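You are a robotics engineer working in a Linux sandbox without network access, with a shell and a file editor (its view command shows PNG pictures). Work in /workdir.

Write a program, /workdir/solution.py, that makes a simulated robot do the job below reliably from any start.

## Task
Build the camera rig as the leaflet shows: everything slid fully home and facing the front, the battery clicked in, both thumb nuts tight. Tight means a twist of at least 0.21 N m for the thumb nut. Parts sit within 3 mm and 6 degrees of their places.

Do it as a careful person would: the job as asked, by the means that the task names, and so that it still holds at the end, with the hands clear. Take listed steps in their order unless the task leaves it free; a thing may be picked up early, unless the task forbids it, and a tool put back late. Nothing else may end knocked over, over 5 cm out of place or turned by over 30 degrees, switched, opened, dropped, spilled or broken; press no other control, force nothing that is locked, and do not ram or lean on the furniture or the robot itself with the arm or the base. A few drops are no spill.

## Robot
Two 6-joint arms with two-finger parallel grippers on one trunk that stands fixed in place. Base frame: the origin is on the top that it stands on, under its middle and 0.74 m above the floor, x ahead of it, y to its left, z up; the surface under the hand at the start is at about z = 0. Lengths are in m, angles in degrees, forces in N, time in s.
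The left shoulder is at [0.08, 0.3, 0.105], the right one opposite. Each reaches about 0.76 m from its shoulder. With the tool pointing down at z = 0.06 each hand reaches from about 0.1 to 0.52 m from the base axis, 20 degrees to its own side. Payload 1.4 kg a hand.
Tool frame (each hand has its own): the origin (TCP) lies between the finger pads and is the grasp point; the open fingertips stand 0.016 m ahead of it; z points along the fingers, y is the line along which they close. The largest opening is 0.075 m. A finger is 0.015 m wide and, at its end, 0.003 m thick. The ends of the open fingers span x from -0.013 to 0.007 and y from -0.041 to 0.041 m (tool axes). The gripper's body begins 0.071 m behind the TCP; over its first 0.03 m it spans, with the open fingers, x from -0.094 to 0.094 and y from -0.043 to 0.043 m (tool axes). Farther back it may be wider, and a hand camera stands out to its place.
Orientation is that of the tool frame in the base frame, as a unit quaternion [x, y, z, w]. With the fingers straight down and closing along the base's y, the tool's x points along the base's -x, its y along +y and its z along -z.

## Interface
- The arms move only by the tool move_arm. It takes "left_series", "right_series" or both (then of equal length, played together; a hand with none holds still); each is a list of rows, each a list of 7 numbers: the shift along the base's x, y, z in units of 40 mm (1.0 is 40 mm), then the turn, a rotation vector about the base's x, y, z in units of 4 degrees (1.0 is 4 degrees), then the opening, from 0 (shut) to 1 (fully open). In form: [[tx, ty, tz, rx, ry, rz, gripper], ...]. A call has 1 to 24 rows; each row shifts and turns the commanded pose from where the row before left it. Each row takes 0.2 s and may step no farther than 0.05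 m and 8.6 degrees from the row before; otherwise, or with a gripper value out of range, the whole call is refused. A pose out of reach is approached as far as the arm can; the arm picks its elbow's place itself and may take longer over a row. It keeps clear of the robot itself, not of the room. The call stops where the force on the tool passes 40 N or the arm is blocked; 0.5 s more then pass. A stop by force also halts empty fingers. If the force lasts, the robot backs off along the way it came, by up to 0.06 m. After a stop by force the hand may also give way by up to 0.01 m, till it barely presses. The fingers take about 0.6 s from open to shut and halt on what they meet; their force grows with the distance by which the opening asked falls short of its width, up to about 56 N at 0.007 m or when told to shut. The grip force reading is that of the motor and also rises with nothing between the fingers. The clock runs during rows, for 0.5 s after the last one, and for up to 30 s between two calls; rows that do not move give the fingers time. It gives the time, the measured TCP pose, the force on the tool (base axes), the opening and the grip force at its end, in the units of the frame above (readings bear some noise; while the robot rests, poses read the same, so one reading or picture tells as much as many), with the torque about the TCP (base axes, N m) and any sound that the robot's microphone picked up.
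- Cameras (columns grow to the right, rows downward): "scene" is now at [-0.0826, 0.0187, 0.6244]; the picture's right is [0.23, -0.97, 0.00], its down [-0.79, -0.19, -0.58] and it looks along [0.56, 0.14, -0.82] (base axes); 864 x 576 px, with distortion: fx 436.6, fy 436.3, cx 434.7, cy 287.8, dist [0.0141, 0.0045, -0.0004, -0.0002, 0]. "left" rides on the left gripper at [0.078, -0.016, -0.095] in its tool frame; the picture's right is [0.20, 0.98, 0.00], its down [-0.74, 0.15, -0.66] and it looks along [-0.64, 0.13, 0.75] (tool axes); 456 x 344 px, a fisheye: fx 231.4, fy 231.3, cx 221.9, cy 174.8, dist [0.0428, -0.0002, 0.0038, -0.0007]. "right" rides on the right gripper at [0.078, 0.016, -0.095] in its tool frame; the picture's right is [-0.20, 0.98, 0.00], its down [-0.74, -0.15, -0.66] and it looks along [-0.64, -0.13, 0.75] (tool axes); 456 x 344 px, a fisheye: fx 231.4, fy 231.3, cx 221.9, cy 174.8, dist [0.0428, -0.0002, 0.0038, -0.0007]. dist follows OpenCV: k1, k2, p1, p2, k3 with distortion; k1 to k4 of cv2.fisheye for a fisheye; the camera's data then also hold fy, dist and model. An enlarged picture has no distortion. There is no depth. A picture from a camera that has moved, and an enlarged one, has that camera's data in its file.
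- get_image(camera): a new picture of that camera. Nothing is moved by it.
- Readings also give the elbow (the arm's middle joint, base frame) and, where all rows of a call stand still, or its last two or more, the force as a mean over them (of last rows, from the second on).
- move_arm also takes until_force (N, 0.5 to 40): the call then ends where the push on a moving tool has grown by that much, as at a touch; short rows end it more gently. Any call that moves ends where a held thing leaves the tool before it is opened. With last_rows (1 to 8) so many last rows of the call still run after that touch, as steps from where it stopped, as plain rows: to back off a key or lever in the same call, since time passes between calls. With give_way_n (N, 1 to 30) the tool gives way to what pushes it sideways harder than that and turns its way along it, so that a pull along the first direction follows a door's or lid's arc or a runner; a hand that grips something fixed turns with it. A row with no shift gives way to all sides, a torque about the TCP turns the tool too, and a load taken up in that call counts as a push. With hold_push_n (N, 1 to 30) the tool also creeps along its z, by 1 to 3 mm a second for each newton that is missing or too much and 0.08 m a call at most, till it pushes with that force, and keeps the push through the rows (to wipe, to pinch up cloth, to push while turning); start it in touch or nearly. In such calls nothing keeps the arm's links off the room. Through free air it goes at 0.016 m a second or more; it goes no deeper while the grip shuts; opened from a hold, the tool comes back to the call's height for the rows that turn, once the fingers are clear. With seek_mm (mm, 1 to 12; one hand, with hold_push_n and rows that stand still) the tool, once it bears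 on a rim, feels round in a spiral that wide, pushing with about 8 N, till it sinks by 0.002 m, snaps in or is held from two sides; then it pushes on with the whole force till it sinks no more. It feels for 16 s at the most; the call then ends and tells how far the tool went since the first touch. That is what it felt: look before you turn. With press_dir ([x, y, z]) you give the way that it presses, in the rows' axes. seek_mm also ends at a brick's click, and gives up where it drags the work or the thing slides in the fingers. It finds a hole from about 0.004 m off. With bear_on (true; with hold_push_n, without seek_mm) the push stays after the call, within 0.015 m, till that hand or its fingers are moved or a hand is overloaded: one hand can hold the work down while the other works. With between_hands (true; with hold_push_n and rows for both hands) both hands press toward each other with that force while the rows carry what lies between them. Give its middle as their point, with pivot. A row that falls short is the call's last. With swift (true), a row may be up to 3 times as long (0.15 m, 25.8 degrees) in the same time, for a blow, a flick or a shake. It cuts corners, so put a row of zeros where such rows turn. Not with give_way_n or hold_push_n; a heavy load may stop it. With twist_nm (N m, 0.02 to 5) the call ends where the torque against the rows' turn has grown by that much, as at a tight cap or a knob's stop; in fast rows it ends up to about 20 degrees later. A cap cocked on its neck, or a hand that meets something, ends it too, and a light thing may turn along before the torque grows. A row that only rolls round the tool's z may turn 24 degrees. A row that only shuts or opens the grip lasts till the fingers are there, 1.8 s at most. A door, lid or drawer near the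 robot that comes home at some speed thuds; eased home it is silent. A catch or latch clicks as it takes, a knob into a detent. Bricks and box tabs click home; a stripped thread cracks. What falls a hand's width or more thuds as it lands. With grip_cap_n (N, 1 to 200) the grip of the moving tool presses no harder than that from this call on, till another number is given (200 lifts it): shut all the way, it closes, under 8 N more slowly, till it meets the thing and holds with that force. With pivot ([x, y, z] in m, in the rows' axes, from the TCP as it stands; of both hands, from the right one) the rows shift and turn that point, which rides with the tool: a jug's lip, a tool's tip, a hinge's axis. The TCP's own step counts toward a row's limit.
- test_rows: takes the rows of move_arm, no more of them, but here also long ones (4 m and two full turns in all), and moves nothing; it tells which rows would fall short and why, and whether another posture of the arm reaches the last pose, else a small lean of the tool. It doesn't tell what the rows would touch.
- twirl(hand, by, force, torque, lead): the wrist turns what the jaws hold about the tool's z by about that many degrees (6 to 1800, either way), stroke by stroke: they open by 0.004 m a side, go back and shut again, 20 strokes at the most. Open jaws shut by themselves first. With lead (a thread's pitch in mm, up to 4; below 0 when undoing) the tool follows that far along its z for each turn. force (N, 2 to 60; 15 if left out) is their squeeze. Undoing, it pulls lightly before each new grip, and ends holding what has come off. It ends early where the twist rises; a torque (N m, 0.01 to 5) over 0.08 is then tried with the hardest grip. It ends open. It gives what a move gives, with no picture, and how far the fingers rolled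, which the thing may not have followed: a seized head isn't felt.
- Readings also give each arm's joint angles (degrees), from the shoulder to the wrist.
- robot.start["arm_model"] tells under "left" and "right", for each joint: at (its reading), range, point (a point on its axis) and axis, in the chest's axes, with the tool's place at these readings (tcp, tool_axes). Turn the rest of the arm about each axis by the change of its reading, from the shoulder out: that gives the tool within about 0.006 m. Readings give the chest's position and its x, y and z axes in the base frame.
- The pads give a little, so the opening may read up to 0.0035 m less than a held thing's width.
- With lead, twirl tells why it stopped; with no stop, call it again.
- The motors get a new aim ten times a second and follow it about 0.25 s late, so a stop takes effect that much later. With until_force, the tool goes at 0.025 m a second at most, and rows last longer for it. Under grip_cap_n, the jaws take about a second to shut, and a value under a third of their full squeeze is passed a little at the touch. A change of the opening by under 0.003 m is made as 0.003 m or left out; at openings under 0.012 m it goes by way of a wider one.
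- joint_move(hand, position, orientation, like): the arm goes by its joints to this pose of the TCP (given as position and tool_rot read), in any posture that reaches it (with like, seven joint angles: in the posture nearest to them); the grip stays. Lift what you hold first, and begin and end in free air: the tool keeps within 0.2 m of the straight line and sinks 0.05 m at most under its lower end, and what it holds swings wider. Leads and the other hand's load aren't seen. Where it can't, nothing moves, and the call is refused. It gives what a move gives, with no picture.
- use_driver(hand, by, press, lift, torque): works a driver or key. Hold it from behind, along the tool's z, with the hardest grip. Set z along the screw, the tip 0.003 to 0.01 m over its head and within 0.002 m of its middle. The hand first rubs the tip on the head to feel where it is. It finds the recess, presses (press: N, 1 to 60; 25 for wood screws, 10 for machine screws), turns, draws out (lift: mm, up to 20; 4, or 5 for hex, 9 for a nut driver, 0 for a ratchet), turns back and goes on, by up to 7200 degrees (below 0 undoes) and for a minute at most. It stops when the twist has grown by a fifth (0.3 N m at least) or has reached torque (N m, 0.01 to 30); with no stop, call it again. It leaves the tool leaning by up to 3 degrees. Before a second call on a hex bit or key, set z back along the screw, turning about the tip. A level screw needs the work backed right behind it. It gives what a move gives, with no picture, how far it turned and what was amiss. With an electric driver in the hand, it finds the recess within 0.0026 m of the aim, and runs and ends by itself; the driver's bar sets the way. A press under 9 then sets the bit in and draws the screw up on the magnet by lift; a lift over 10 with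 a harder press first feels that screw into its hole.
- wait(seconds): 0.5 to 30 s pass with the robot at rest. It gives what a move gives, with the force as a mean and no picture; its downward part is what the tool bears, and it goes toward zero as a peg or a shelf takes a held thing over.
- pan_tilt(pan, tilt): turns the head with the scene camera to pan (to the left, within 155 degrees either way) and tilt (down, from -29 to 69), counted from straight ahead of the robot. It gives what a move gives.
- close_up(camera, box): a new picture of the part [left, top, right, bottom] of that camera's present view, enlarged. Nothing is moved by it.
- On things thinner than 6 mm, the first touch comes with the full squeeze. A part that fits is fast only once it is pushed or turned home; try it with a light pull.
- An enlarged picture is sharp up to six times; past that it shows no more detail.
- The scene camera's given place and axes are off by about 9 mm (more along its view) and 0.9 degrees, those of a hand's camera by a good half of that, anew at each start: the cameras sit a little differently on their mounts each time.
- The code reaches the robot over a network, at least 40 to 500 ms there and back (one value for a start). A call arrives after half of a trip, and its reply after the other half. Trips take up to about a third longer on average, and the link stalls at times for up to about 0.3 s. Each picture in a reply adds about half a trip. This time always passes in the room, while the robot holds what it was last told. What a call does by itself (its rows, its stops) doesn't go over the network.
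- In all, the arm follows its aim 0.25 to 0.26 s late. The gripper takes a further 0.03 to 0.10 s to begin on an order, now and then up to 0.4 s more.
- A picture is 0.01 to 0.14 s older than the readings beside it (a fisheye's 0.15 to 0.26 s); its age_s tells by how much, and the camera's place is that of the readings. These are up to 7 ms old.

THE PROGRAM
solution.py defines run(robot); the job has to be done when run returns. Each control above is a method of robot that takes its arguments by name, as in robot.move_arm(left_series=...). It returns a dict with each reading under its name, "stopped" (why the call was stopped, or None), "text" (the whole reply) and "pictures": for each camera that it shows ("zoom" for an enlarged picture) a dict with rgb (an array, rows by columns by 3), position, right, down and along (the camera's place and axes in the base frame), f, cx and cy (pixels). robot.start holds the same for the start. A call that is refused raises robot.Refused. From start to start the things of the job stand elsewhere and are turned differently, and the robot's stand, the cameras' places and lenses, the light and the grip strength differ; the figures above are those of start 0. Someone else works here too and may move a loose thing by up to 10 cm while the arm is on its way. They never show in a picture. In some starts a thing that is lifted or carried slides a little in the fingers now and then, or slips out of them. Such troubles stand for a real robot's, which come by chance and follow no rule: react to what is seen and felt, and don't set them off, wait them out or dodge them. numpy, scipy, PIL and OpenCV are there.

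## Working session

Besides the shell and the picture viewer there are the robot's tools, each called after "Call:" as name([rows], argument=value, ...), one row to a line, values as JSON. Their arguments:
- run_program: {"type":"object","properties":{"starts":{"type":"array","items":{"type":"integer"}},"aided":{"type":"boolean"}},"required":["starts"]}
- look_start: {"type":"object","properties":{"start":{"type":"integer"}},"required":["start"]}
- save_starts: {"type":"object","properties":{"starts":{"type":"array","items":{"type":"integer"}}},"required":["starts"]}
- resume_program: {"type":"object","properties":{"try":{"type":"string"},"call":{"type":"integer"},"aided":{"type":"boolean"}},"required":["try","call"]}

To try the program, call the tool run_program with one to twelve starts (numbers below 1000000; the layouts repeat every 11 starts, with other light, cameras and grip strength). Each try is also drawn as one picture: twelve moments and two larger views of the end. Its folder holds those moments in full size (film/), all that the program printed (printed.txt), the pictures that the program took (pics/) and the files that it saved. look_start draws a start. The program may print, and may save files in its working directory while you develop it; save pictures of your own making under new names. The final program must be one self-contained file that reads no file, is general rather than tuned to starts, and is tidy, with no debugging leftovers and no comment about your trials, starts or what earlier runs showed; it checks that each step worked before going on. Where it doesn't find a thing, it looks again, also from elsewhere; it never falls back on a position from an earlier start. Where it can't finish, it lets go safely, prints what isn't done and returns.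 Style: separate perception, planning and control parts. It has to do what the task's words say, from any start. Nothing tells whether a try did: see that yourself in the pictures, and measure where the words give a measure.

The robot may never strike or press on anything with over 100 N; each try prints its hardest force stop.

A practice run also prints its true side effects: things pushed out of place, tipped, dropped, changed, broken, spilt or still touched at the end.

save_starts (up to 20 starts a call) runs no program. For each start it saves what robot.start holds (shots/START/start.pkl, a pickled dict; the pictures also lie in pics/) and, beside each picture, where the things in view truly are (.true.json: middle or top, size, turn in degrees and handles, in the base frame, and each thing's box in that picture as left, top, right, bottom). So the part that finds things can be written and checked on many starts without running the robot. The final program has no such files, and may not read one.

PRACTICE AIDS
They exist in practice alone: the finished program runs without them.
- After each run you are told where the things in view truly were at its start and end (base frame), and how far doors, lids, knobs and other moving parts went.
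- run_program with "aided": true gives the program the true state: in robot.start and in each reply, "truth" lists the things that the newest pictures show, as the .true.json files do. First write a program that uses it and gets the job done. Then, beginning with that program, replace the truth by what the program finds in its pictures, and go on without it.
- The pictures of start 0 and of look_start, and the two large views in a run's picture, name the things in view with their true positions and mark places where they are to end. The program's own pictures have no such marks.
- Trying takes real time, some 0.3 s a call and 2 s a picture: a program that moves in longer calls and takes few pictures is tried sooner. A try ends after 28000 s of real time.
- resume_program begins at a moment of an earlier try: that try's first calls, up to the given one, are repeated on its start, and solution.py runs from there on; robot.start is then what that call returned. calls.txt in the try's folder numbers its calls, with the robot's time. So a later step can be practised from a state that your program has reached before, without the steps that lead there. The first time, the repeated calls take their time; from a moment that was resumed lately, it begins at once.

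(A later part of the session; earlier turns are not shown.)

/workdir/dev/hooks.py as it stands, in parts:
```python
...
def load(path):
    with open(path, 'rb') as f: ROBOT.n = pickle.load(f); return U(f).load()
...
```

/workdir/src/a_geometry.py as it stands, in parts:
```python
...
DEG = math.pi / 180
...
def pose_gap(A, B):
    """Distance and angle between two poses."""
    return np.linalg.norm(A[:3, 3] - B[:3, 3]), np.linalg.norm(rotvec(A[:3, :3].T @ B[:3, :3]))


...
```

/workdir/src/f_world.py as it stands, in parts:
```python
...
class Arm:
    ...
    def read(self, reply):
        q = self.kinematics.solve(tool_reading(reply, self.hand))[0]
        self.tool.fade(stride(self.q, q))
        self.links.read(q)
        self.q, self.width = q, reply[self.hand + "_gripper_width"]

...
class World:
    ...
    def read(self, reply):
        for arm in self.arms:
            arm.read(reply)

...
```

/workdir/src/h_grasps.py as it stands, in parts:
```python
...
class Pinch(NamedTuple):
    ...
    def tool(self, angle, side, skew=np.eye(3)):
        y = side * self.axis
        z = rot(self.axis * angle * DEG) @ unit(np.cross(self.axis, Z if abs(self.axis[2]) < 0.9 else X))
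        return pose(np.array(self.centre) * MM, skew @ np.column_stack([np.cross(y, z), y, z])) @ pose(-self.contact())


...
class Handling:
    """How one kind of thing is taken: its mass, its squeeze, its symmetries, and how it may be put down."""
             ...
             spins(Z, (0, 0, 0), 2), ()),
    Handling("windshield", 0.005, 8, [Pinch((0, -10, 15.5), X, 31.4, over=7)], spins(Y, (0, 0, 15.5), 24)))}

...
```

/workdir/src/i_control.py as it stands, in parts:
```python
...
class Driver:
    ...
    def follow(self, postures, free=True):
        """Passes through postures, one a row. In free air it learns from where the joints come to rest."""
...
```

```bash
cd /workdir; cat src/i_control.py src/j_skills.py
```

```text
# =====================================================================================
# Control: moving a soft arm with friction in its joints
# =====================================================================================

class Trouble(Exception):
    """A step did not work; it may be tried anew."""


class Driver:
    """Moves one arm. Postures are those that the joints should read; the commands lie beyond them."""

    STIFFNESS = np.array([80.0, 80, 80, 5, 5, 5])
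    FRICTION = np.array([0.25, 0.45, 0.55, 0.52, 0.42, 0.35]) * DEG
    SCATTER = np.array([0.12, 0.15, 0.15, 0.07, 0.07, 0.07]) * DEG
    ROWS = 24

    def __init__(self, world, arm):
        self.world, self.robot, self.arm, self.kinematics = world, world.robot, arm, arm.kinematics
        self.command, self.opening, self.squeeze = arm.q.copy(), WIDEST, None
        self.lean, self.sag, self.friction = np.zeros(6), np.zeros(6), self.FRICTION.copy()
        self.sounds = ""

    def rows(self, commands):
        """Rows of move_arm through some commanded postures, split where they are too long."""
        rows, before = [], self.kinematics.tool(self.command)
        for q in commands:
            q = np.clip(q, self.kinematics.low + 0.3 * DEG, self.kinematics.high - 0.3 * DEG)
            q[2] = max(q[2], 17 * DEG)
            distance, angle = pose_gap(before, self.kinematics.tool(q))
            count = int(max(distance / 0.045, angle / (7.5 * DEG))) + 1
            for T in self.kinematics.tool(np.linspace(self.command, q, count + 1)[1:]):
                rows.append([*(T[:3, 3] - before[:3, 3]) / 0.04, *rotvec(T[:3, :3] @ before[:3, :3].T) / (4 * DEG),
                             self.opening / WIDEST])
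                before = T
            self.command = q
        return np.array(rows).tolist()

    def send(self, commands, **options):
        rows = self.rows(commands)
        for first in range(0, len(rows), self.ROWS):
            reply = self.robot.move_arm(**{self.arm.hand + "_series": rows[first:first + self.ROWS]}, **options)
            self.world.read(reply)
            self.reply = reply
            if reply["stopped"]:
                self.command, self.lean = self.arm.q.copy(), np.zeros(6)
                raise Trouble(f"the {self.arm.hand} arm was stopped: {reply['stopped']}")
            if "out of reach" in reply["text"]:
                self.say(list(reply))
                self.command = self.arm.q + self.lean * self.friction + self.bearing(self.arm.q)
                raise Trouble(f"the {self.arm.hand} arm fell short")

    def give(self, q, force, point, moment=np.zeros(3)):
        """How far the commands must lie beyond a posture for the hand to exert a force at a point of the tool."""
        lever = self.kinematics.tool(q)[:3, :3] @ point
        return self.kinematics.jacobian(q).T @ np.concatenate([force, np.cross(lever, force) + moment]) / self.STIFFNESS

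    def bearing(self, q):
        """The part of the command that carries the load."""
        load = self.arm.load
        if load is None:
            return self.sag
        return self.sag + self.give(q, 9.81 * HANDLINGS[load.kind].mass * Z, apply(load.local, load.model.centre))

    def commands(self, postures):
        found, before = [], self.arm.q
        for q in postures:
            self.lean = np.clip(self.lean + (q - before) / (0.15 * DEG), -1, 1)
            found.append(q + self.lean * self.friction + self.bearing(q))
            before = q
        return found

    def follow(self, postures, free=True):
        """Passes through postures, one a row. In free air it learns from where the joints come to rest."""
        start, commands = self.arm.q, self.commands(postures)
        self.send(commands + commands[-1:])
        miss = postures[-1] - self.arm.q
        self.log(start, postures, free)
        if free:
            moved = (np.abs(self.lean) > 0.99) & ((np.abs(self.arm.q - start) > 0.1 * DEG) | (len(postures) > 6))
            lesson = np.clip(miss, -0.6 * DEG, 0.6 * DEG) * moved
            self.sag += np.array([0.4, 0.4, 0.4, 0.7, 0.7, 0.7]) * lesson
            self.friction = np.clip(self.friction + 0.15 * lesson * self.lean, 0.6 * self.FRICTION, 1.8 * self.FRICTION)
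        return miss

    def trim(self, point, target, way, tolerance, tries=5):
        """Brings a point of the tool onto the line through a target, with the two joints that do it most finely."""
        across = np.eye(3) - np.outer(way, way)
        for _ in range(tries):
            T = self.arm.tool.pose()
            miss = across @ (target - apply(T, point))
            if np.linalg.norm(miss) < tolerance:
                return True
            jacobian = self.kinematics.jacobian(self.arm.q)
            moves = jacobian[:3] + np.cross(jacobian[3:].T, T[:3, :3] @ point).T
            options = []
            for pair in map(list, itertools.combinations(range(5), 2)):
                step = np.zeros(6)
                step[pair] = np.linalg.lstsq(across @ moves[:, pair], miss, rcond=None)[0]
                step *= np.linalg.norm(across @ moves, axis=0) * np.abs(step) > 0.4 * tolerance
                scatter = np.linalg.norm(across @ moves * self.SCATTER * (step != 0))
                options.append((math.hypot(scatter, np.linalg.norm(across @ moves @ step - miss), 0.3 * way @ moves @ step,
                                           0.03 * np.linalg.norm(jacobian[3:] @ step)), step))
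            step = min(options, key=lambda option: option[0])[1]
            self.lean = np.where(step != 0, np.sign(step), self.lean)
            command = np.where(step != 0, self.arm.q + step + self.lean * self.friction + self.bearing(self.arm.q), self.command)
            start = self.arm.q
            self.send([command] * 2)
            self.sag += (step != 0) * np.clip(start + step - self.arm.q, -0.5 * DEG, 0.5 * DEG) * [0.4, 0.4, 0.4, 0.8, 0.8, 0]
            self.say('     trim', np.round(miss / MM, 1).tolist(), np.round(step / DEG, 2).tolist(), np.round((self.arm.q - start) / DEG, 2).tolist())
        return False

    def press(self, postures, force, point, ramp=2):
        """Passes through postures while the hand exerts a force (base axes) at a point of the tool."""
        postures = [postures[0]] * (ramp - 1) + list(postures)
        commands = [command + min(1, (i + 1) / ramp) * self.give(q, force, point)
                    for i, (q, command) in enumerate(zip(postures, self.commands(postures)))]
        self.send(commands + commands[-1:])

    def relax(self):
        """Takes the force off where the hand stands."""
        self.lean = np.zeros(6)
        self.send([self.arm.q + self.bearing(self.arm.q)] * 2)

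    def exerted(self):
        """The force and the moment about the TCP that the give of the joints tells."""
        torques = self.STIFFNESS * (self.command - self.bearing(self.arm.q) - self.arm.q)
        return np.linalg.solve(self.kinematics.jacobian(self.arm.q).T, torques)

    def posture(self, T):
        q, room = self.arm.posture_for(T)
        if np.min(room) < 0:
            raise Trouble(f"a pose is out of the {self.arm.hand} arm's reach")
        return q

    def line(self, goal, step=8 * MM, start=None):
        """Postures along the straight way to a true tool pose."""
        start = self.arm.true_tool(self.arm.q) if start is None else start
        distance, angle = pose_gap(start, goal)
        count = int(max(distance, 0.15 * angle) / step) + 1
        return self.posture(np.array([blend(start, goal, (i + 1) / count) for i in range(count)]))

    def glide(self, goal, step=8 * MM, free=True):
        return self.follow(self.line(goal, step), free)

    def withdraw(self, offset):
        """Shifts the hand (base axes); where a joint is at its end, the hand leans instead."""
        postures, start = [self.arm.q], self.kinematics.tool(self.arm.q)
        for share in np.linspace(0, 1, int(np.linalg.norm(offset) / (6 * MM)) + 2)[1:]:
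            postures.append(self.kinematics.nearest(pose(share * offset) @ start, postures[-1]))
        self.follow(postures[1:], free=False)

    def space(self, without=()):
        load = self.arm.load
        return Space(self.arm, self.world.obstacles(self.arm, without), self.world.wall, self.opening,
                     None if load is None else (load.model, load.local))

    def travel(self, goal):
        """Goes through free space to a posture, the slower the nearer it is to something."""
        space = self.space()
        way = Router(space, self.arm.q, goal).find() or Router(space, self.arm.q, goal, 0.01).find()
        if way is None:
            raise Trouble(f"there is no free way for the {self.arm.hand} arm")
        postures = []
        for a, b in zip(way, way[1:]):
            fine = between(a, b, 4 * MM)
            along = stride(a, fine)
            pace = np.clip(4 * MM + 0.7 * space.clearance(fine), 6 * MM, 0.04)
            pace[[0, -1]] = np.minimum(pace[[0, -1]], 0.01)
            pace = np.sqrt((pace ** 2 + 0.012 * np.abs(along[:, None] - along)).min(1))
            times = np.concatenate([[0], np.cumsum(np.diff(along) / pace[1:])])
            shares = np.interp(np.linspace(0, times[-1], int(times[-1]) + 2)[1:], times, np.linspace(0, 1, len(fine)))
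            postures += list(a + shares[:, None] * (b - a))
        if np.abs(self.follow(postures)).max() > 3 * DEG:
            raise Trouble(f"the {self.arm.hand} arm has met something")

    def set_fingers(self, opening, squeeze=None):
        self.opening = opening
        options = {} if squeeze in (None, self.squeeze) else {"grip_cap_n": squeeze}
        self.squeeze = squeeze or self.squeeze
        self.send([self.command] * 3, **options)

    def park(self):
        """Folds the arm away to its own side."""
        space = self.space()
        postures = np.array([[-self.kinematics.sign * swing, -25, 100, 75, 0, 0] for swing in (110, 125, 95, 140)]) * DEG
        goal = postures[space.clearance(postures).argmax()]
        if stride(goal, self.arm.q) > 0.05:
            self.travel(goal)


# =====================================================================================
# Control: the skills
# =====================================================================================

class Worker:
    """Takes, puts down and fits things."""

    def __init__(self, world):
        self.world = world
        self.drivers = {arm: Driver(world, arm) for arm in world.arms}

    def use(self, arm):
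        """An arm's driver, once the other arm is out of its way."""
        for other, driver in self.drivers.items():
            if other is not arm:
                driver.park()
        return self.drivers[arm]

    def pick(self, leg):
        world, body, arm, grasp = self.world, leg.body, leg.arm, leg.grasp
        driver, handling = self.use(arm), HANDLINGS[body.kind]
        body.relabel(leg.symmetry)
        leg = leg._replace(symmetry=np.eye(4))

        def aim(back):
            return body.pose() @ grasp.tool @ shift(z=-back)

        driver.opening = grasp.pinch.opening()
        driver.travel(driver.posture(aim(0.045)))
        for back in (0.02, 0.0):
            body.loosen(spread_of(np.array([0.5, 0.5, 0]), np.array([0, 0, 0.5])))
            if not world.look_at(arm.camera, body).good:
                raise Trouble(f"the {body.kind} is not where it was")
            driver.glide(aim(back))
        if pose_gap(arm.tool.pose(), aim(0))[0] > 1.5 * MM:
            driver.glide(aim(0))
        self.log('at grasp', pose_twist(inv(aim(0)) @ arm.tool.pose()))
        driver.set_fingers(0.0, handling.squeeze)
        self.log('width', arm.width, grasp.pinch.width, driver.reply[arm.hand + '_grasp_force'])
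        if abs(arm.width - grasp.pinch.width * MM) > (12 if body.kind == 'windshield' else 5) * MM:
            raise Trouble(f"the fingers have missed the {body.kind}")
        lift = pose(lift_of(arm, body.kind, body.pose()))
        self.take(arm, body, grasp)
        driver.glide(lift @ arm.tool.pose(), free=False)
        self.check_load(arm)

    def take(self, arm, body, grasp):
        """The thing now rides in the fingers, which have centred it."""
        body.attach(arm.tool)
        arm.load = body
        pads = grasp.tool @ pose(grasp.pinch.contact())
        body.loosen(spread_of(np.array([0.7, 3, 0.7]), np.array([3, 2, 3]) * (1 + 3 * grasp.skewed)), pads)
        body.expect(arm.tool, inv(grasp.tool), spread_of(np.array([50, 0.3, 50]), np.array([1, 50, 1]) * (1 + 20 * grasp.skewed)), pads)

    def check_load(self, arm):
        body = arm.load
        seen = self.world.look_at(arm.camera, body)
        self.log('in hand', seen.score, pose_twist(inv(seen.seen) @ body.pose_in(arm.camera)), np.sqrt(np.diag(body.doubt(arm.tool))))

    def tool_for(self, arm, T):
        """The tool's pose that gives its load this pose."""
        return T @ inv(arm.load.local)

    def let_go(self, arm, parent, gap=12 * MM):
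        driver, body = self.drivers[arm], arm.load
        body.attach(parent)
        arm.load = None
        opening = min(WIDEST, arm.width + gap + 8 * MM * (body.kind == 'windshield'))
        driver.opening = opening
        driver.follow([arm.q] * 3, free=False)
        driver.withdraw(-0.035 * arm.tool.pose()[:3, 2])

    def put(self, arm, goal):
        driver, body = self.drivers[arm], arm.load
        driver.travel(driver.posture(self.tool_for(arm, pose(lift_of(arm, body.kind, goal)) @ goal)))
        self.check_load(arm)
        self.world.look_at(self.world.scene, body)
        driver.glide(self.tool_for(arm, shift(z=4 * MM) @ goal))
        driver.glide(self.tool_for(arm, shift(z=-2 * MM) @ goal), 3 * MM, free=False)
        self.log('put', pose_twist(inv(goal) @ body.pose()))
        self.let_go(arm, None)
        body.loosen(spread_of(2, 3), pose(body.model.centre))
        level = pose(rotation=body.pose()[:3, :3].T)
        body.expect(None, goal, spread_of(np.array([50, 50, 0.2]), np.array([0.2, 0.2, 50])), pose(body.model.centre) @ level)
        if not self.world.look_at(arm.camera, body).good:
            raise Trouble(f"the {body.kind} does not stand as it was put down")

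    def fetch(self, body, joint, host):
        """Gets a thing into a hand in a grasp that can fit it."""
        for _ in range(5):
            leg = plan_leg(self.world, body, joint, host)
            if leg is None:
                raise Trouble(f"no grasp takes the {body.kind} to its seat")
            self.log('leg', leg.body.kind, self.world.note)
            self.pick(leg)
            if leg.goal is None:
                return leg
            self.put(leg.arm, leg.goal)
        raise Trouble(f"the {body.kind} does not come into a fitting grasp")

    def family(self, body):
        """A thing and all that it is fitted on, from the stand up."""
        return ([] if body.parent is None else self.family(body.parent)) + [body]

    def study(self, arm, host, centre, radius):
        """Looks at the load and its host, with the hand's camera and from the head."""
        bodies = self.family(host) + [arm.load]
        return [self.world.look(camera, bodies, centre, radius) for camera in (arm.camera, self.world.scene)]

    def insert(self, leg, joint, host):
        world, arm, body = self.world, leg.arm, leg.body
        driver = self.drivers[arm]
        symmetry = leg.seat_symmetry

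        def aim(T):
            return self.tool_for(arm, host.pose() @ T @ symmetry)

        def error():
            return pose_twist(inv(joint.at(0)) @ body.pose_in(host) @ inv(symmetry))

        def rel(tag):
            self.log(tag, error(), 'F', np.round(host.pose()[:3, :3].T @ driver.reply[arm.hand + '_contact_force'], 1))

        tip = np.array(joint.tip) * MM
        point = lambda: apply(body.local @ inv(symmetry), tip)
        driver.travel(driver.posture(aim(joint.entry(0.012))))
        self.check_load(arm)
        world.look(arm.camera, self.family(host) + [body])
        self.study(arm, host, apply(host.pose() @ joint.entry(0.006), tip), 0.06)
        driver.glide(aim(joint.entry(0.004)))
        self.study(arm, host, apply(host.pose() @ joint.entry(0.002), tip), 0.04)
        rel('hover')
        self.log('doubt', np.sqrt(np.diag(body.doubt(host))))
        way, travel = host.pose()[:3, :3] @ joint.way, joint.travel * MM
        if joint.shoe:
            driver.glide(aim(joint.entry(-MM)), 2 * MM, free=False)
            rel('down')
            driver.press(driver.line(aim(joint.entry(0))), -1.5 * Z, point())
            rel('pressed')
            driver.press(driver.line(aim(joint.at(-0.002)), 3 * MM), -1.0 * Z + 1.0 * way, point(), 1)
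            rel('slid')
        else:
            for attempt in range(6):
                driver.trim(point(), apply(host.pose() @ joint.at(0), tip), way, 0.9 * MM, 3)
                rel('trimmed')
                driver.glide(aim(joint.at(travel - 0.005)), 3 * MM, free=False)
                rel('peck')
                if -error()[:3] @ joint.way < travel - 0.002:
                    break
                self.study(arm, host, apply(host.pose() @ joint.entry(0.002), tip), 0.04)
                rel('looked')
                driver.glide(aim(joint.entry(0.004)))
            else:
                raise Trouble("not in")
            driver.glide(aim(joint.at(-0.002)), 5 * MM, free=False)
            rel('in')
        for force in joint.forces:
            if -error()[:3] @ joint.way < 0.5 * MM:
                break
            driver.press([arm.q], force * way, point())
            rel(f'push {force}')
            driver.relax()
            rel('relaxed')
        self.let_go(arm, host)
        body.relabel(inv(symmetry))
        symmetry = np.eye(4)
        body.loosen(spread_of(1.5, 1.5), pose(body.model.centre))
        for camera in (arm.camera, world.scene):
            world.look(camera, self.family(body), body.centre(), body.model.radius + 0.03)
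        rel('free')
        body.fitted = True
```

```bash
cd /workdir; cat dev/hooks.py dev/m3.py dev/build.py dev/env.py dev/lg.sh dev/sh.py dev/p1.py
```

```text
# ---- development hooks ----
import pickle, io, os, sys, time, json
np.set_printoptions(precision=2, suppress=True, linewidth=200)
class Counted:
    def __init__(s, robot, n=0): s.r = robot; s.n = n; s.start = robot.start; s.Refused = robot.Refused; s.truth = {}; s.last = None
    def __getattr__(s, name):
        f = getattr(s.r, name)
        def g(**k):
            r = f(**k); s.n += 1; s.last = r
            if r.get('truth'): s.truth = r['truth']
            if name != 'close_up' and name != 'get_image':
                t = r.get('text', '')
                extra = [l for l in t.split('\n') if any(w in l.lower() for w in ('sound', 'heard', 'click', 'thud', 'slip', 'short'))]
                if extra: say('   text:', ' | '.join(extra)[:300])
            return r
        return g
ROBOT = None
LOG = open('log.txt', 'w')
def fmt(a):
    if isinstance(a, np.ndarray) and a.shape == (6,): return '[' + ' '.join(f'{v:.1f}' for v in a / spread_of(1, 1)) + ']'
    if isinstance(a, (float, np.floating)): return f'{a:.4g}'
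    return str(a)
def say(*a): LOG.write(f'{ROBOT.n if ROBOT else 0} ' + ' '.join(map(fmt, a)) + '\n'); LOG.flush()
Worker.log = lambda s, *a: say(*a)
Driver.say = lambda s, *a: say(*a)
def _follow(s, start, postures, free):
    L = s.arm.load
    with open('follow.pkl', 'ab') as f: pickle.dump(dict(hand=s.arm.hand, start=start, postures=np.array(postures), free=free, q=s.arm.q, command=s.command, lean=s.lean.copy(), sag=s.sag.copy(), load=L and L.kind, unit=None if L is None else s.give(s.arm.q, 9.81 * Z, apply(L.local, L.model.centre)), g=s.arm.links.gravity(s.arm.q)), f)
Driver.log = _follow
SHARED = {**{'M' + k: v for k, v in MODELS.items()}, **{'H' + k: v for k, v in HANDLINGS.items()}}
class P(pickle.Pickler):
    def persistent_id(s, o):
        if isinstance(o, Counted): return 'robot'
        if isinstance(o, type) and globals().get(o.__name__) is o and o.__module__ == World.__module__: return 'C' + o.__name__
        if isinstance(o, (Model, Handling)): return next(k for k, v in SHARED.items() if v is o)
class U(pickle.Unpickler):
    def persistent_load(s, k): return ROBOT if k == 'robot' else globals()[k[1:]] if k[0] == 'C' else SHARED[k]
def _gs(s): return {**s.__dict__, 'rgb': None, '_levels': []}
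View.__getstate__ = _gs
def save(state, tag):
    with open(f'state_{tag.replace(" ", "_")}.pkl', 'wb') as f: pickle.dump(ROBOT.n, f); P(f).dump(state)
    say('SAVED', tag)
def load(path):
    with open(path, 'rb') as f: ROBOT.n = pickle.load(f); return U(f).load()
_init = Sighting.__init__
SHOTS = [0]
def _sight(s, world, view, camera, frame, pieces, leeway=None):
    _init(s, world, view, camera, frame, pieces, leeway)
    name = getattr(frame, 'kind', 'tool')
    if s.length > 0 and CFG.get('draw', 1):
        cams, poses = s.fit.place(s.fit.x); e = Edges(view, cams[0], s.fit.models, poses, s.fit.wanted, 3, 1500)
        if not hasattr(view, 'ov'): view.ov = (255 * (view.rgb[:, :, ::-1] / 255.) ** .6).astype('u1').copy(); view.n = ROBOT.n
        for x, y in np.rint(e.pixels).astype(int):
            if 0 <= y < view.ov.shape[0] and 0 <= x < view.ov.shape[1]: view.ov[y, x] = (255, 0, 255) if s.good else (0, 255, 255)
        cv2.imwrite(f'ov{view.n:04d}.jpg', view.ov, [1, 90])
    say('     see', camera.name[0], name, f'{s.score:.2f} {s.length*1e3:.0f}mm', s.fit.x, '' if s.good else 'BAD')
Sighting.__init__ = _sight
def kind_of(n): return {'leaflet': 'easel'}.get(n.split()[-1], n.split()[-1])
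def truth_world(robot):
    w = World(robot); tr = robot.start['truth']; tr = tr['things'] if isinstance(tr, dict) else tr
    st = next(t for t in tr if 'stand' in t['name'])
    lay = min(LAYOUTS.values(), key=lambda l: np.linalg.norm(np.array(l[0]['centre']) - st['centre']))
    for t in lay:
        n = kind_of(t['name']); T = flat_pose(*t['centre'][:2], t['yaw'] * DEG, .005 if n == 'filter' else 0)
        if t['tilt']: T = T @ rest(n, LYING)
        b = w.add(n, T, spread_of(0.1, 0.1)); b.loosen(spread_of(np.array([1.5, 1.5, 0]), np.array([0, 0, 1])), pose(rotation=T[:3, :3].T))
        if n == 'easel': w.wall = np.r_[-T[:3, 1], T[:3, 1] @ T[:3, 3] + .2]
    w.on_table = np.array([b.pose()[:2, 3] for b in w.bodies] + [a.kinematics.base[:2] for a in w.arms])
    return w
def truth_of(body):
    tr = ROBOT.truth; tr = tr['things'] if isinstance(tr, dict) else tr
    c = [t for t in tr if kind_of(t['name']) == body.kind]
    return min(c, key=lambda t: np.linalg.norm(body.centre() - t['centre'])) if c else None
def run(robot):
    global ROBOT
    ROBOT = Counted(robot)
    if 'state' in CFG:
        k = load('/workdir/runs/' + CFG['state']); w = k.world
    else:
        w = truth_world(ROBOT); k = Worker(w)
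        for a in w.arms: w.find_mount(a)
        for d in k.drivers.values(): d.park()
        stand = w.of_kind('stand')[0]; w.face(stand.centre())
        for b in [stand] + [b for b in w.bodies if b.kind in ('camera', 'bar', 'light', 'holder', 'battery')]: w.look_at(w.scene, b)
        k.done = []; save(k, 'start')
    for j in JOINTS:
        if j.name in k.done or j.name in CFG.get('skip', ()): continue
        say('=====', j.name)
        host = w.of_kind(j.host)[0]
        body = min((b for b in w.of_kind(j.kind) if not b.fitted), key=lambda b: np.linalg.norm(b.centre() - apply(host.pose(), np.array(j.seat) * MM)))
        try:
            k.insert(k.fetch(body, j, host), j, host)
        except Trouble as e:
            say('TROUBLE', e); print(j.name, e); return
        say('truth', truth_of(body), truth_of(w.of_kind('stand')[0]))
        k.done.append(j.name); save(k, j.name)
        if j.name == CFG.get('until'): break
import sys,glob,json
main=sys.argv[1]; cfg=dict(a.split('=',1) for a in sys.argv[2:])
for k,v in cfg.items():
    try: cfg[k]=eval(v)
    except Exception: pass
s=''.join(open(f).read() for f in sorted(glob.glob('src/*.py')))
s+='\nCFG = '+repr(cfg)+'\nLAYOUTS = '+repr(json.load(open('dev/layouts.json')))+'\n'+open('dev/hooks.py').read()+open(main).read()
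compile(s,'solution.py','exec'); open('solution.py','w').write(s)
import os,glob
os.environ['OPENBLAS_NUM_THREADS']='1'
for f in sorted(glob.glob('src/*.py')): exec(compile(open(f).read(),f,'exec'))
from rect import *
import time,sys
np.set_printoptions(precision=2,suppress=True,linewidth=170)
def mkview(p,cam):
    return View(dict(p,rgb=cv2.imdecode(p['jpg'],1)),cam)
def overlay(view,cam,models,poses,wanted,crop=True,size=380,g=.6):
    im=gam(view.rgb[:,:,::-1],g).copy(); e=Edges(view,cam,models,poses,wanted,3,2000)
    if not len(e.pixels): return np.zeros((size,size,3),'u1')
    lo,hi=e.pixels.min(0),e.pixels.max(0); c=(lo+hi)/2; w=(hi-lo).max()*1.15+10
    if not crop: c=view.size/2; w=view.size.max()
    s=size/w; M=np.array([[s,0,size/2-c[0]*s],[0,s,size/2-c[1]*s]])
    if s<.8: im=cv2.GaussianBlur(im,(0,0),.4/s)
    im=cv2.warpAffine(im,M,(size,size),flags=cv2.INTER_CUBIC)
    for p in e.pixels*s+M[:,2]:
        x,y=int(round(p[0])),int(round(p[1]))
        if 0<=x<size and 0<=y<size: im[y,x]=(255,0,255)
    return im
def kind(n): return {'leaflet':'easel'}.get(n.split()[-1],n.split()[-1])
def truepose(t):
    n=kind(t['name']); T=flat_pose(*t['centre'][:2],t['yaw']*DEG,.005 if n=='filter' else 0)
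    return n,T
def toolof(r,h): return pose(r[h+'_position'],Rotation.from_quat(r[h+'_tool_rot']).as_matrix())
#!/bin/bash
for r in runs/$1*; do echo $r; grep -vE "  see.*[^D]$|SAVED|in hand|doubt|at grasp|width|trim \[" $r/log.txt | sed -E "s/'size.*'yaw'/'yaw'/; s/, 'foot_top_z//; s/'name': //g" | cut -c1-170; done
import sys,cv2,glob,numpy as np
run=glob.glob('runs/'+sys.argv[1])[0]; ims=[]; H=int(sys.argv[2])
allf=sorted(glob.glob(run+'/ov*.jpg')); fs=[]
for a in sys.argv[3:]:
    if a.startswith('-'): fs+=allf[int(a):]
    elif '-' in a: lo,hi=map(int,a.split('-')); fs+=[f for f in allf if lo<=int(f[-8:-4])<=hi]
    else: fs.append(run+'/ov%04d.jpg'%int(a))
for f in fs:
    im=cv2.imread(f); s=H/im.shape[0]; im=cv2.resize(im,None,fx=s,fy=s,interpolation=cv2.INTER_AREA if s<1 else cv2.INTER_CUBIC)[:H]
    cv2.putText(im,f[-8:-4],(2,14),0,.5,(0,255,0),1); ims.append(im)
rows=[[]]
for im in ims:
    if sum(i.shape[1] for i in rows[-1])+im.shape[1]>1400 and rows[-1]: rows.append([])
    rows[-1].append(im)
rows=[np.hstack(r) for r in rows]; W=max(r.shape[1] for r in rows)
cv2.imwrite('out/a.png',np.vstack([np.pad(r,((0,0),(0,W-r.shape[1]),(0,0))) for r in rows]))
exec(open('dev/env.py').read())
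import json
LAY=json.load(open('dev/layouts.json'))
class Fake:
    def __init__(s,k): s.start=pickle.load(open(f'shots/{k}/start.pkl','rb'))
def mkworld(k):
    w=World(Fake(k))
    for t in LAY[str(k)]:
        n,T=truepose(t)
        if t['tilt']: T=T@rest(n,rot(-X*90*DEG))
        w.add(n,T,spread_of(1,1))
        if n=='easel': w.wall=np.r_[-T[:3,1],T[:3,1]@T[:3,3]+.2]
    w.on_table=np.array([b.pose()[:2,3] for b in w.bodies]+[a.kinematics.base[:2] for a in w.arms])
    for a in w.arms:
        a.q=np.array([-a.kinematics.sign*125,-25,100,75,0,0])*DEG; a.links.q=a.q
    return w
if __name__=='__main__':
  for k in map(int,sys.argv[1:]):
    w=mkworld(k); print('layout',k); tt=time.time()
    for j in JOINTS:
        host=w.of_kind(j.host)[0]; body=next(b for b in w.of_kind(j.kind) if not b.fitted); said=False
        for hop in range(4):
            t0=time.time(); leg=plan_leg(w,body,j,host)
            if leg is None: print('  ',j.name,'NONE',round(time.time()-t0,1)); break
            if not said and (leg.cost>float(os.environ.get('C',0)) or leg.body is not body): print('  ',j.name,'' if leg.body is body else 'ASIDE '+leg.body.kind,round(float(leg.cost),1),' '.join(f'{a}{c}{"S"*s}{t}°:{x}'.replace(' ','') for a,c,s,t,x in w.note),f'{time.time()-t0:.1f}s')
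            said=leg.body is body
            if leg.goal is None: break
            leg.body.local=leg.goal
        else: print('   LOOP',j.name)
        body.place(host,j.at(0),spread_of(1,1)); body.fitted=True
    print('  t',round(time.time()-tt))
```

```bash
cd /workdir; cat dev/m4.py; cat dev/nut_head.py; tail -45 dev/m7.py; tail -25 runs/029*/log.txt; python3 - <<'E'
import pickle,numpy as np
np.set_printoptions(precision=2,suppress=True,linewidth=170)
f=open('runs/029_start9/follow.pkl','rb')
L=[]
while True:
    try: L.append(pickle.load(f))
    except EOFError: break
d=L[-1]; D=np.pi/180
print(d['postures'][-4:]/D); print('q',d['q']/D,'cmd',d['command']/D,'sag',d['sag']/D)
E
```

```text
FINGERTIP = np.array([1.75, 0, 16]) * MM
def pressing_pose(world, arm, point, way, body):
    side = unit(np.cross(way, X if abs(way[0]) < 0.9 else Y))
    base = np.column_stack([np.cross(side, way), side, way])
    choices = [(lean, rot(rot(way * toward * DEG) @ side * lean * DEG) @ rot(way * roll * DEG) @ base)
               for lean in range(0, 50, 10) for toward in range(0, 360 if lean else 1, 30) for roll in range(0, 360, 20)]
    tools = np.array([pose(point, R) @ pose(-FINGERTIP) for _, R in choices])
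    q, room = arm.posture_for(np.array([pose(0.012 * way) @ tools, pose(-0.02 * way) @ tools]))
    costs = comfort(room.min(0)) + np.array([(lean / 25) ** 2 for lean, _ in choices]) + 3*np.abs(q[0,:,4])
    space = Space(arm, world.obstacles(arm, [body]), world.wall, 0.0)
    for i in np.argsort(costs):
        if np.isfinite(costs[i]) and space.clearance(q[:1, i])[0] > 8 * MM:
            say('press pose', choices[i][0], q[0, i] / DEG * spread_of(1, 1))
            return tools[i]
def run(robot):
    global ROBOT
    ROBOT = Counted(robot)
    k = load('/workdir/runs/' + CFG['state']); w = k.world
    j = JOINTS[1]; host = w.of_kind('camera')[0]; body = w.of_kind('battery')[0]; arm = w.arms[0]; d = k.drivers[arm]
    def err(): return pose_twist(inv(j.at(0)) @ body.pose_in(host))
    top = lambda: apply(body.pose(), np.array([0, 0, 43]) * MM)
    T = pressing_pose(w, arm, top(), -Z, body)
    d.travel(d.posture(shift(z=0.02) @ T))
    d.set_fingers(0.0, 20)
    w.look(arm.camera, k.family(body), body.centre(), 0.05); say('before', err())
    T[:3, 3] += top() - apply(T, FINGERTIP)
    d.glide(shift(z=0.004) @ T)
    d.glide(shift(z=-0.001) @ T, 2 * MM, free=False)
    tip = lambda: np.round(apply(inv(host.pose() @ j.at(0)) @ arm.tool.pose(), FINGERTIP) / MM - [0, 0, 43], 1)
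    say('touch', tip())
    for f in CFG['forces']:
        d.press([arm.q], -f * Z, FINGERTIP, 3)
        say('push', f, tip(), d.reply['left_contact_force'], d.reply['text'][:0])
        if 'click' in d.reply['text']: say(d.reply['text'])
        d.relax(); say('relaxed', tip(), d.reply['left_contact_force'])
        body.loosen(spread_of(np.array([.3, .3, 4]), 1))
        w.look(arm.camera, [body], body.centre(), 0.05); say('seen', err())
        if err()[2] < 0.002: break
    d.glide(shift(z=0.02) @ T, free=False)
    w.look(w.scene, [body], body.centre(), 0.05); say('seen', err(), truth_of(body))
def plan_strokes(world, arm, nut, T):
    """The grasp and the angles (falling) of the longest good stroke round a nut."""
    angles = np.arange(0, 720, 6) * DEG
    turns = np.array([T @ turn(Z, -a) for a in angles[:60]])
    space = Space(arm, world.obstacles(arm, [nut]), world.wall, 0.048)
    best = None
    for grasp in HANDLINGS['nut'].square_grasps():
        lean = math.acos(np.clip(-grasp.tool[2, 2], -1, 1))
        if lean > 50 * DEG or grasp.tool[0, 1] < 0: continue
        q, room = arm.posture_for(turns @ grasp.tool)
        ok = room > 6 * DEG
        if ok.any(): ok[ok] = space.clearance(q[ok], 0.01) > 2 * MM
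        ok = np.tile(ok, 2); runs, n = ndimage.label(ok)
        if not n: continue
        idx = max((np.flatnonzero(runs == i + 1) for i in range(n)), key=len)
        span = (len(idx) - 1) * 6
        worth = min(span, 150) - 1.5 * lean / DEG
        if len(idx) > 26: idx = idx[(len(idx) - 26) // 2:][:26]
        if best is None or worth > best[0]: best = worth, grasp, -angles[idx], lean / DEG
    return best

def run(robot):
    global ROBOT
    ROBOT = Counted(robot)
    k = load('/workdir/runs/' + CFG['state']); w = k.world
    j = JOINTS[CFG.get('j', 6)]; host = w.of_kind('stand')[0]
    body, sym, arm = k.nut, k.sym, k.arm; d = k.drivers[arm]
    err = lambda: pose_twist(inv(j.at(0)) @ body.pose_in(host) @ inv(sym))
    bar = w.of_kind('bar')[0]
    height, grasp, angles = k.height, k.grasp, k.angles
    axis = lambda h: host.pose() @ j.at(h)
    way = lambda h, an=angles: d.posture(np.array([axis(h) @ turn(Z, a) @ grasp.tool for a in an]))
    def torque():
        x = d.exerted(); lever = arm.tool.pose()[:3, 3] - axis(height)[:3, 3]
        f, m = np.array(d.reply[arm.hand + '_contact_force']), np.array(d.reply[arm.hand + '_ft_torque'])
        return f'give {(x[3:] + np.cross(lever, x[:3]))[2]:.2f} read {(m + np.cross(lever, f))[2]:.2f}'
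    def look(n):
        body.loosen(spread_of(np.array([.2, .2, 1]), .5))
        w.look(arm.camera, [bar, body], body.centre(), 0.03)
        say('start', n, 'height', err()[2] / MM, truth_of(body), truth_of(host)['yaw'])
        return err()[2]
    for n in range(CFG['strokes']):
        d.follow(way(height)[::-1][1:]); height = look(n)
        q = way(height)
        d.set_fingers(0.0, CFG['squeeze'])
        d.press(q[1:], -1 * Z, grasp.pinch.contact())
        lag = q[-1] - arm.q
        say('   end width', arm.width, 'lag', lag / DEG * spread_of(1, 1), torque())
        d.relax()
        d.opening = 0.048; d.follow([arm.q] * 3, free=False)
        if abs(lag[5]) > 2 * DEG: break
    mid = angles[len(angles) // 3]
    d.follow(way(height, angles[len(angles) // 3:])[::-1]); height = look('final')
    k.height, k.mid = height, mid
    save(k, 'nut')
    d.set_fingers(0.0, 56)
    az = lambda: yaw_of(inv(axis(height) @ turn(Z, mid)) @ arm.tool.pose() @ inv(grasp.tool)) / DEG
    for a in range(2, 40, 2):
        d.press(way(height, [mid - a * DEG]), 0 * Z, grasp.pinch.contact())
        say('aim', a, 'got', az(), torque(), d.reply[arm.hand + '_grasp_force'])
        if a + az() > CFG['lag']: break
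    d.relax(); say('relaxed', az(), torque())
    d.opening = 0.048; d.follow([arm.q] * 3, free=False); look('end')
    d.withdraw(-0.035 * arm.tool.pose()[:3, 2]); body.fitted = True
    save(k, 'tight')
526 ===== windshield
526 leg windshield [('l', (0, -10, 15.5), False, 45, 1.0), ('l', (0, -10, 15.5), False, 79, 0.8)]
529      see l windshield 1.06 133mm [-0.4 -1.8 1.0 0.1 0.0 -0.0] 
531      see l windshield 1.01 124mm [0.0 -0.2 -0.1 -0.1 0.0 0.2] 
532 at grasp [0.9 -0.3 -0.5 0.5 -0.0 0.2]
533 width 0.0241 31.4 6.4
535      see l windshield 0.54 68mm [0.0 0.5 0.2 0.2 -0.0 0.0] 
535 in hand 0.5354 [0.0 0.4 0.2 0.1 -0.0 0.0] [0.4 1.0 0.7 1.9 0.9 0.9]
537 TROUBLE the left arm has met something
[[-71.37 -16.92 143.05   3.11  67.02  39.86]
 [-71.33 -16.82 143.     1.37  68.29  43.13]
 [-71.29 -16.72 142.95  -0.33  69.55  46.34]
 [-71.25 -16.64 142.91  -1.89  70.7   49.29]]
q [-71.14 -15.86 141.19   1.79  70.82  47.12] cmd [-70.6  -15.99 141.33  -1.44  71.38  49.73] sag [ 0.31  0.19 -0.92  1.04  0.13 -0.15]
```

View /workdir/runs/029_start9/film.png

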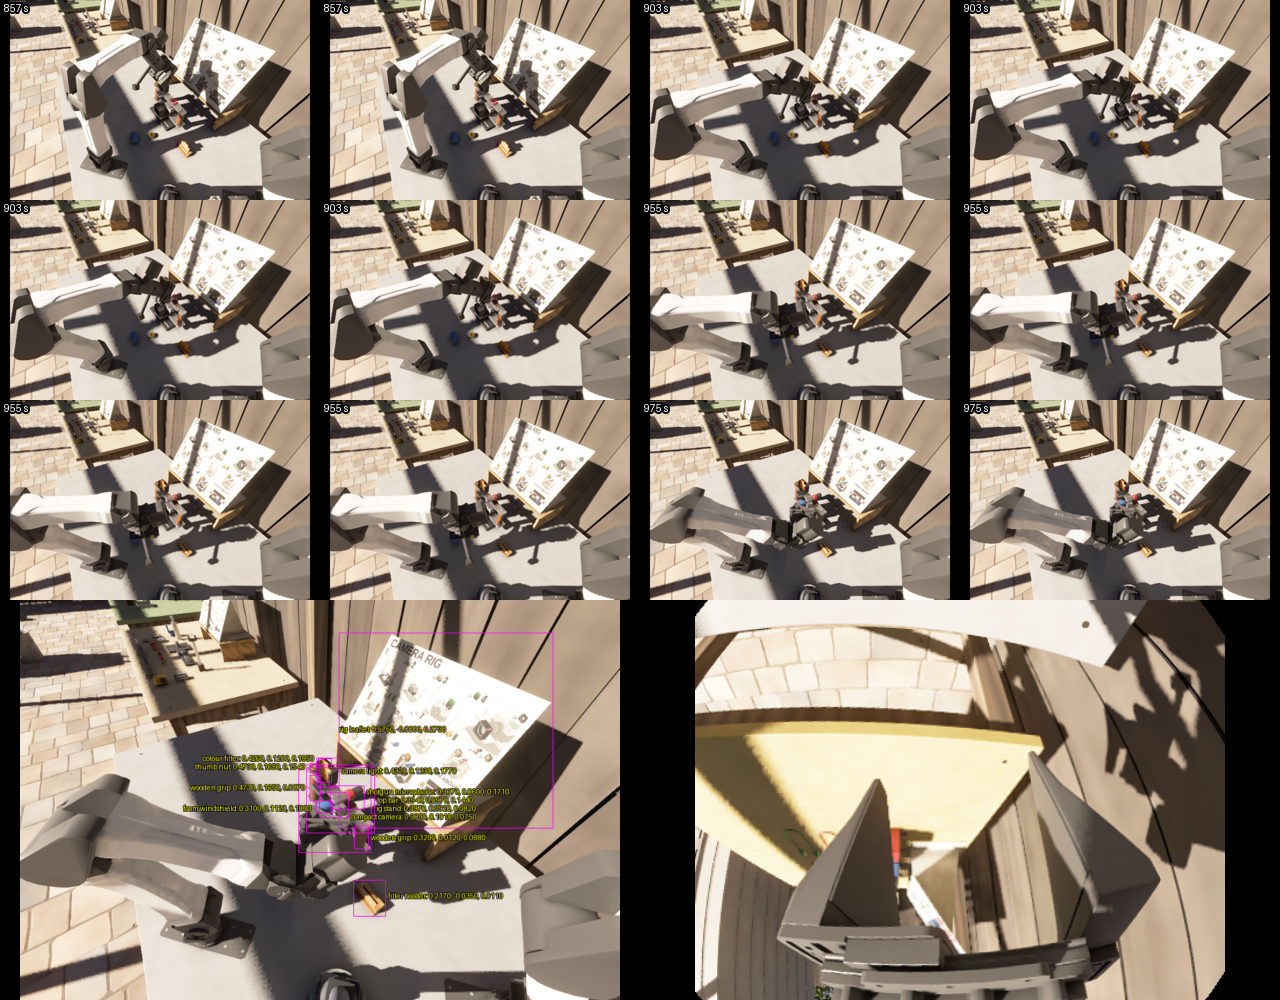

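```bash
cd /workdir; python3 - <<'E'
import re
s=open('src/i_control.py').read()
s=s.replace("""        if np.abs(self.follow(postures)).max() > 3 * DEG:
            raise""","""        self.follow(postures)
        distance, angle = pose_gap(*self.kinematics.tool(np.array([goal, self.arm.q])))
        if distance > 0.02 or angle > 6 * DEG:
            raise""")
open('src/i_control.py','w').write(s)
s=open('src/h_grasps.py').read()
s=s.replace('Handling("windshield", 0.005, 8,','Handling("windshield", 0.005, 3,')
open('src/h_grasps.py','w').write(s)
E
python3 dev/build.py dev/m3.py "until=windshield" state=028_start9/state_filter.pkl "skip=('left nut','right nut')"
python3 - <<'E'
import pickle,numpy as np,glob
np.set_printoptions(precision=2,suppress=True,linewidth=170)
D=np.pi/180
for r in ['023','028','029']:
  for fn in glob.glob(f'/workdir/runs/{r}*/follow.pkl'):
    f=open(fn,'rb')
    while True:
        try: d=pickle.load(f)
        except EOFError: break
        if d['free']: print(r,len(d['postures']),d['load'],np.round(d['q']/D).astype(int),'cmd-q-fr',(d['command']-d['q'])/D-d['lean']*np.array([0.25, 0.45, 0.55, 0.52, 0.42, 0.35]))
E
```

```text
023 28 None [-82  13 104  34   3  -2] cmd-q-fr [ 0.01 -0.24  0.11  0.51 -0.06  0.05]
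023 3 None [-82  17 105  31   2  -1] cmd-q-fr [ 0.11 -0.62 -0.05  0.12  0.19 -0.06]
023 3 None [-82  19 104  27   2  -1] cmd-q-fr [ 0.21 -0.34 -0.24  0.37  0.38  0.01]
023 1 None [-82  19 105  27   2  -1] cmd-q-fr [ 0.21 -0.38  0.08  0.45  0.22 -0.05]
023 26 light [-22  10  79  63  -9  20] cmd-q-fr [ 0.37 -0.02 -0.53 -0.12  0.11  0.09]
023 2 light [-22  10  82  61  -9  19] cmd-q-fr [ 0.39 -0.73 -0.37 -0.   -0.02  0.14]
023 39 None [-78  20 102  26 -40  46] cmd-q-fr [ 0.14 -0.47  0.54  0.26  0.04  0.28]
023 4 None [-80  23 102  23 -38  44] cmd-q-fr [-0.46 -0.33  0.87 -1.54  0.49 -0.51]
023 4 None [-80  23 102  22 -38  44] cmd-q-fr [-2.48  2.3   0.59 -4.86  2.15 -2.83]
023 3 None [-80  23 102  23 -38  44] cmd-q-fr [-2.78  2.25  0.69 -6.43  2.1  -3.45]
023 25 microphone [-27 -18 109  42 -13  10] cmd-q-fr [-5.36 -2.9   5.37 -4.64  4.65 -3.19]
028 43 None [-76  19 104  28 -41  49] cmd-q-fr [ 0.27 -0.6   0.54  0.18  0.07  0.07]
028 4 None [-79  21 104  23 -39  45] cmd-q-fr [ 0.12 -0.62  0.82 -0.42  0.2  -0.06]
028 3 None [-81  24 104  19 -38  44] cmd-q-fr [ 0.02 -0.57  0.8  -0.96  0.23 -0.3 ]
028 1 None [-81  24 105  18 -38  43] cmd-q-fr [ 0.11 -0.48  0.38 -0.09  0.01  0.02]
028 31 microphone [-33 -21 118  35  -6   7] cmd-q-fr [-0.27 -0.18 -0.44 -0.76  0.33 -0.02]
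028 1 microphone [-34 -21 120  33  -7   8] cmd-q-fr [ 0.03 -0.39 -0.12 -0.92  0.2   0.17]
028 21 None [-73  -8 123  30  21 -25] cmd-q-fr [-0.06 -0.09 -0.61  0.76  0.71 -0.11]
028 3 None [-72  -4 124  26  21 -24] cmd-q-fr [-0.14 -0.06 -0.74  0.61  0.38 -0.07]
028 3 None [-71   0 124  22  20 -24] cmd-q-fr [-0.16 -0.16 -0.47  0.17  0.48  0.24]
028 1 None [-71   0 124  22  20 -23] cmd-q-fr [-0.18 -0.19 -0.54  0.15  0.55  0.18]
028 34 filter [-21  15  55  76 -12  18] cmd-q-fr [ 0.16  0.76 -0.98  0.51 -0.03  0.26]
028 2 filter [-21  13  62  71 -12  17] cmd-q-fr [-0.08 -0.07 -0.77  0.07  0.32 -0.2 ]
028 32 None [ -76  -17  141   73   45 -110] cmd-q-fr [ 0.21 -0.21 -0.59  0.53  0.36 -0.35]
028 3 None [ -70  -20  146   63   46 -102] cmd-q-fr [ 0.41  0.61 -0.85  1.04  0.29 -0.07]
028 3 None [-64 -19 150  55  46 -95] cmd-q-fr [ 0.28  0.12 -0.84  1.25  0.31  0.05]
028 1 None [-64 -19 150  56  46 -95] cmd-q-fr [ 0.03 -0.2  -0.91  0.59  0.35 -0.03]
029 32 None [ -77  -17  141   74   44 -112] cmd-q-fr [ 0.12  0.02 -0.42  0.57  0.47 -0.5 ]
029 3 None [ -72  -19  146   64   46 -105] cmd-q-fr [ 0.45  0.39 -0.8   1.06  0.23  0.28]
029 3 None [-66 -19 149  57  46 -97] cmd-q-fr [ 0.52  0.52 -0.96  1.06  0.2   0.04]
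029 29 windshield [-71 -16 141   2  71  47] cmd-q-fr [ 0.29 -0.57  0.69 -2.71  0.14  2.26]
```

Call:
resume_program(try="028_start9", call=526, aided=true)

```text
start 9: the program ran to its end; ended at 992 s after 28 calls; force stops 0; side effects: none; picture: runs/030_start9/film.png
truly, at the start (base frame, m): rig stand middle [0.397, 0.092, 0.082], turned -133.0 degrees; compact camera middle [0.572, 0.258, 0.035], turned -150.0 degrees; lens hood middle [0.717, 0.306, 0.025], turned -55.0 degrees; wooden grip middle [0.711, 0.232, 0.048], turned 6.0 degrees; wooden grip middle [0.217, -0.159, 0.048], turned 76.0 degrees; top bar middle [0.298, 0.388, 0.009], turned -136.0 degrees; camera light middle [0.116, -0.125, 0.03], turned -169.0 degrees; colour filter middle [0.216, -0.034, 0.034], turned -131.0 degrees; shotgun microphone middle [0.021, -0.186, 0.024], turned 134.0 degrees; foam windshield middle [0.208, 0.216, 0.015], turned -60.0 degrees; camera battery middle [0.351, 0.227, 0.022], turned -129.0 degrees; thumb nut middle [0.389, 0.302, 0.008], turned -10.0 degrees; thumb nut middle [0.246, 0.135, 0.008], turned -4.0 degrees; filter holder middle [0.216, -0.034, 0.011], turned -131.0 degrees; rig leaflet middle [0.575, -0.08, 0.273], turned -135.0 degrees
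truly, at the end (base frame, m): rig stand middle [0.397, 0.092, 0.082], turned -133.0 degrees; compact camera middle [0.389, 0.101, 0.075], turned -134.0 degrees; lens hood middle [0.362, 0.126, 0.079], turned -134.0 degrees; wooden grip middle [0.473, 0.165, 0.087], turned 107.0 degrees; wooden grip middle [0.329, 0.012, 0.088], turned 137.0 degrees; top bar middle [0.394, 0.097, 0.144], turned -133.0 degrees; camera light middle [0.432, 0.123, 0.177], turned -132.0 degrees; colour filter middle [0.426, 0.128, 0.195], turned -132.0 degrees; shotgun microphone middle [0.367, 0.06, 0.171], turned -133.0 degrees; foam windshield middle [0.346, 0.079, 0.18], turned -133.0 degrees; camera battery middle [0.382, 0.069, 0.113], turned -134.0 degrees; thumb nut middle [0.473, 0.165, 0.154], turned -78.0 degrees; thumb nut middle [0.246, 0.135, 0.008], turned -4.0 degrees; filter holder middle [0.217, -0.035, 0.011], turned -131.0 degrees; rig leaflet middle [0.575, -0.08, 0.273], turned -135.0 degrees
```

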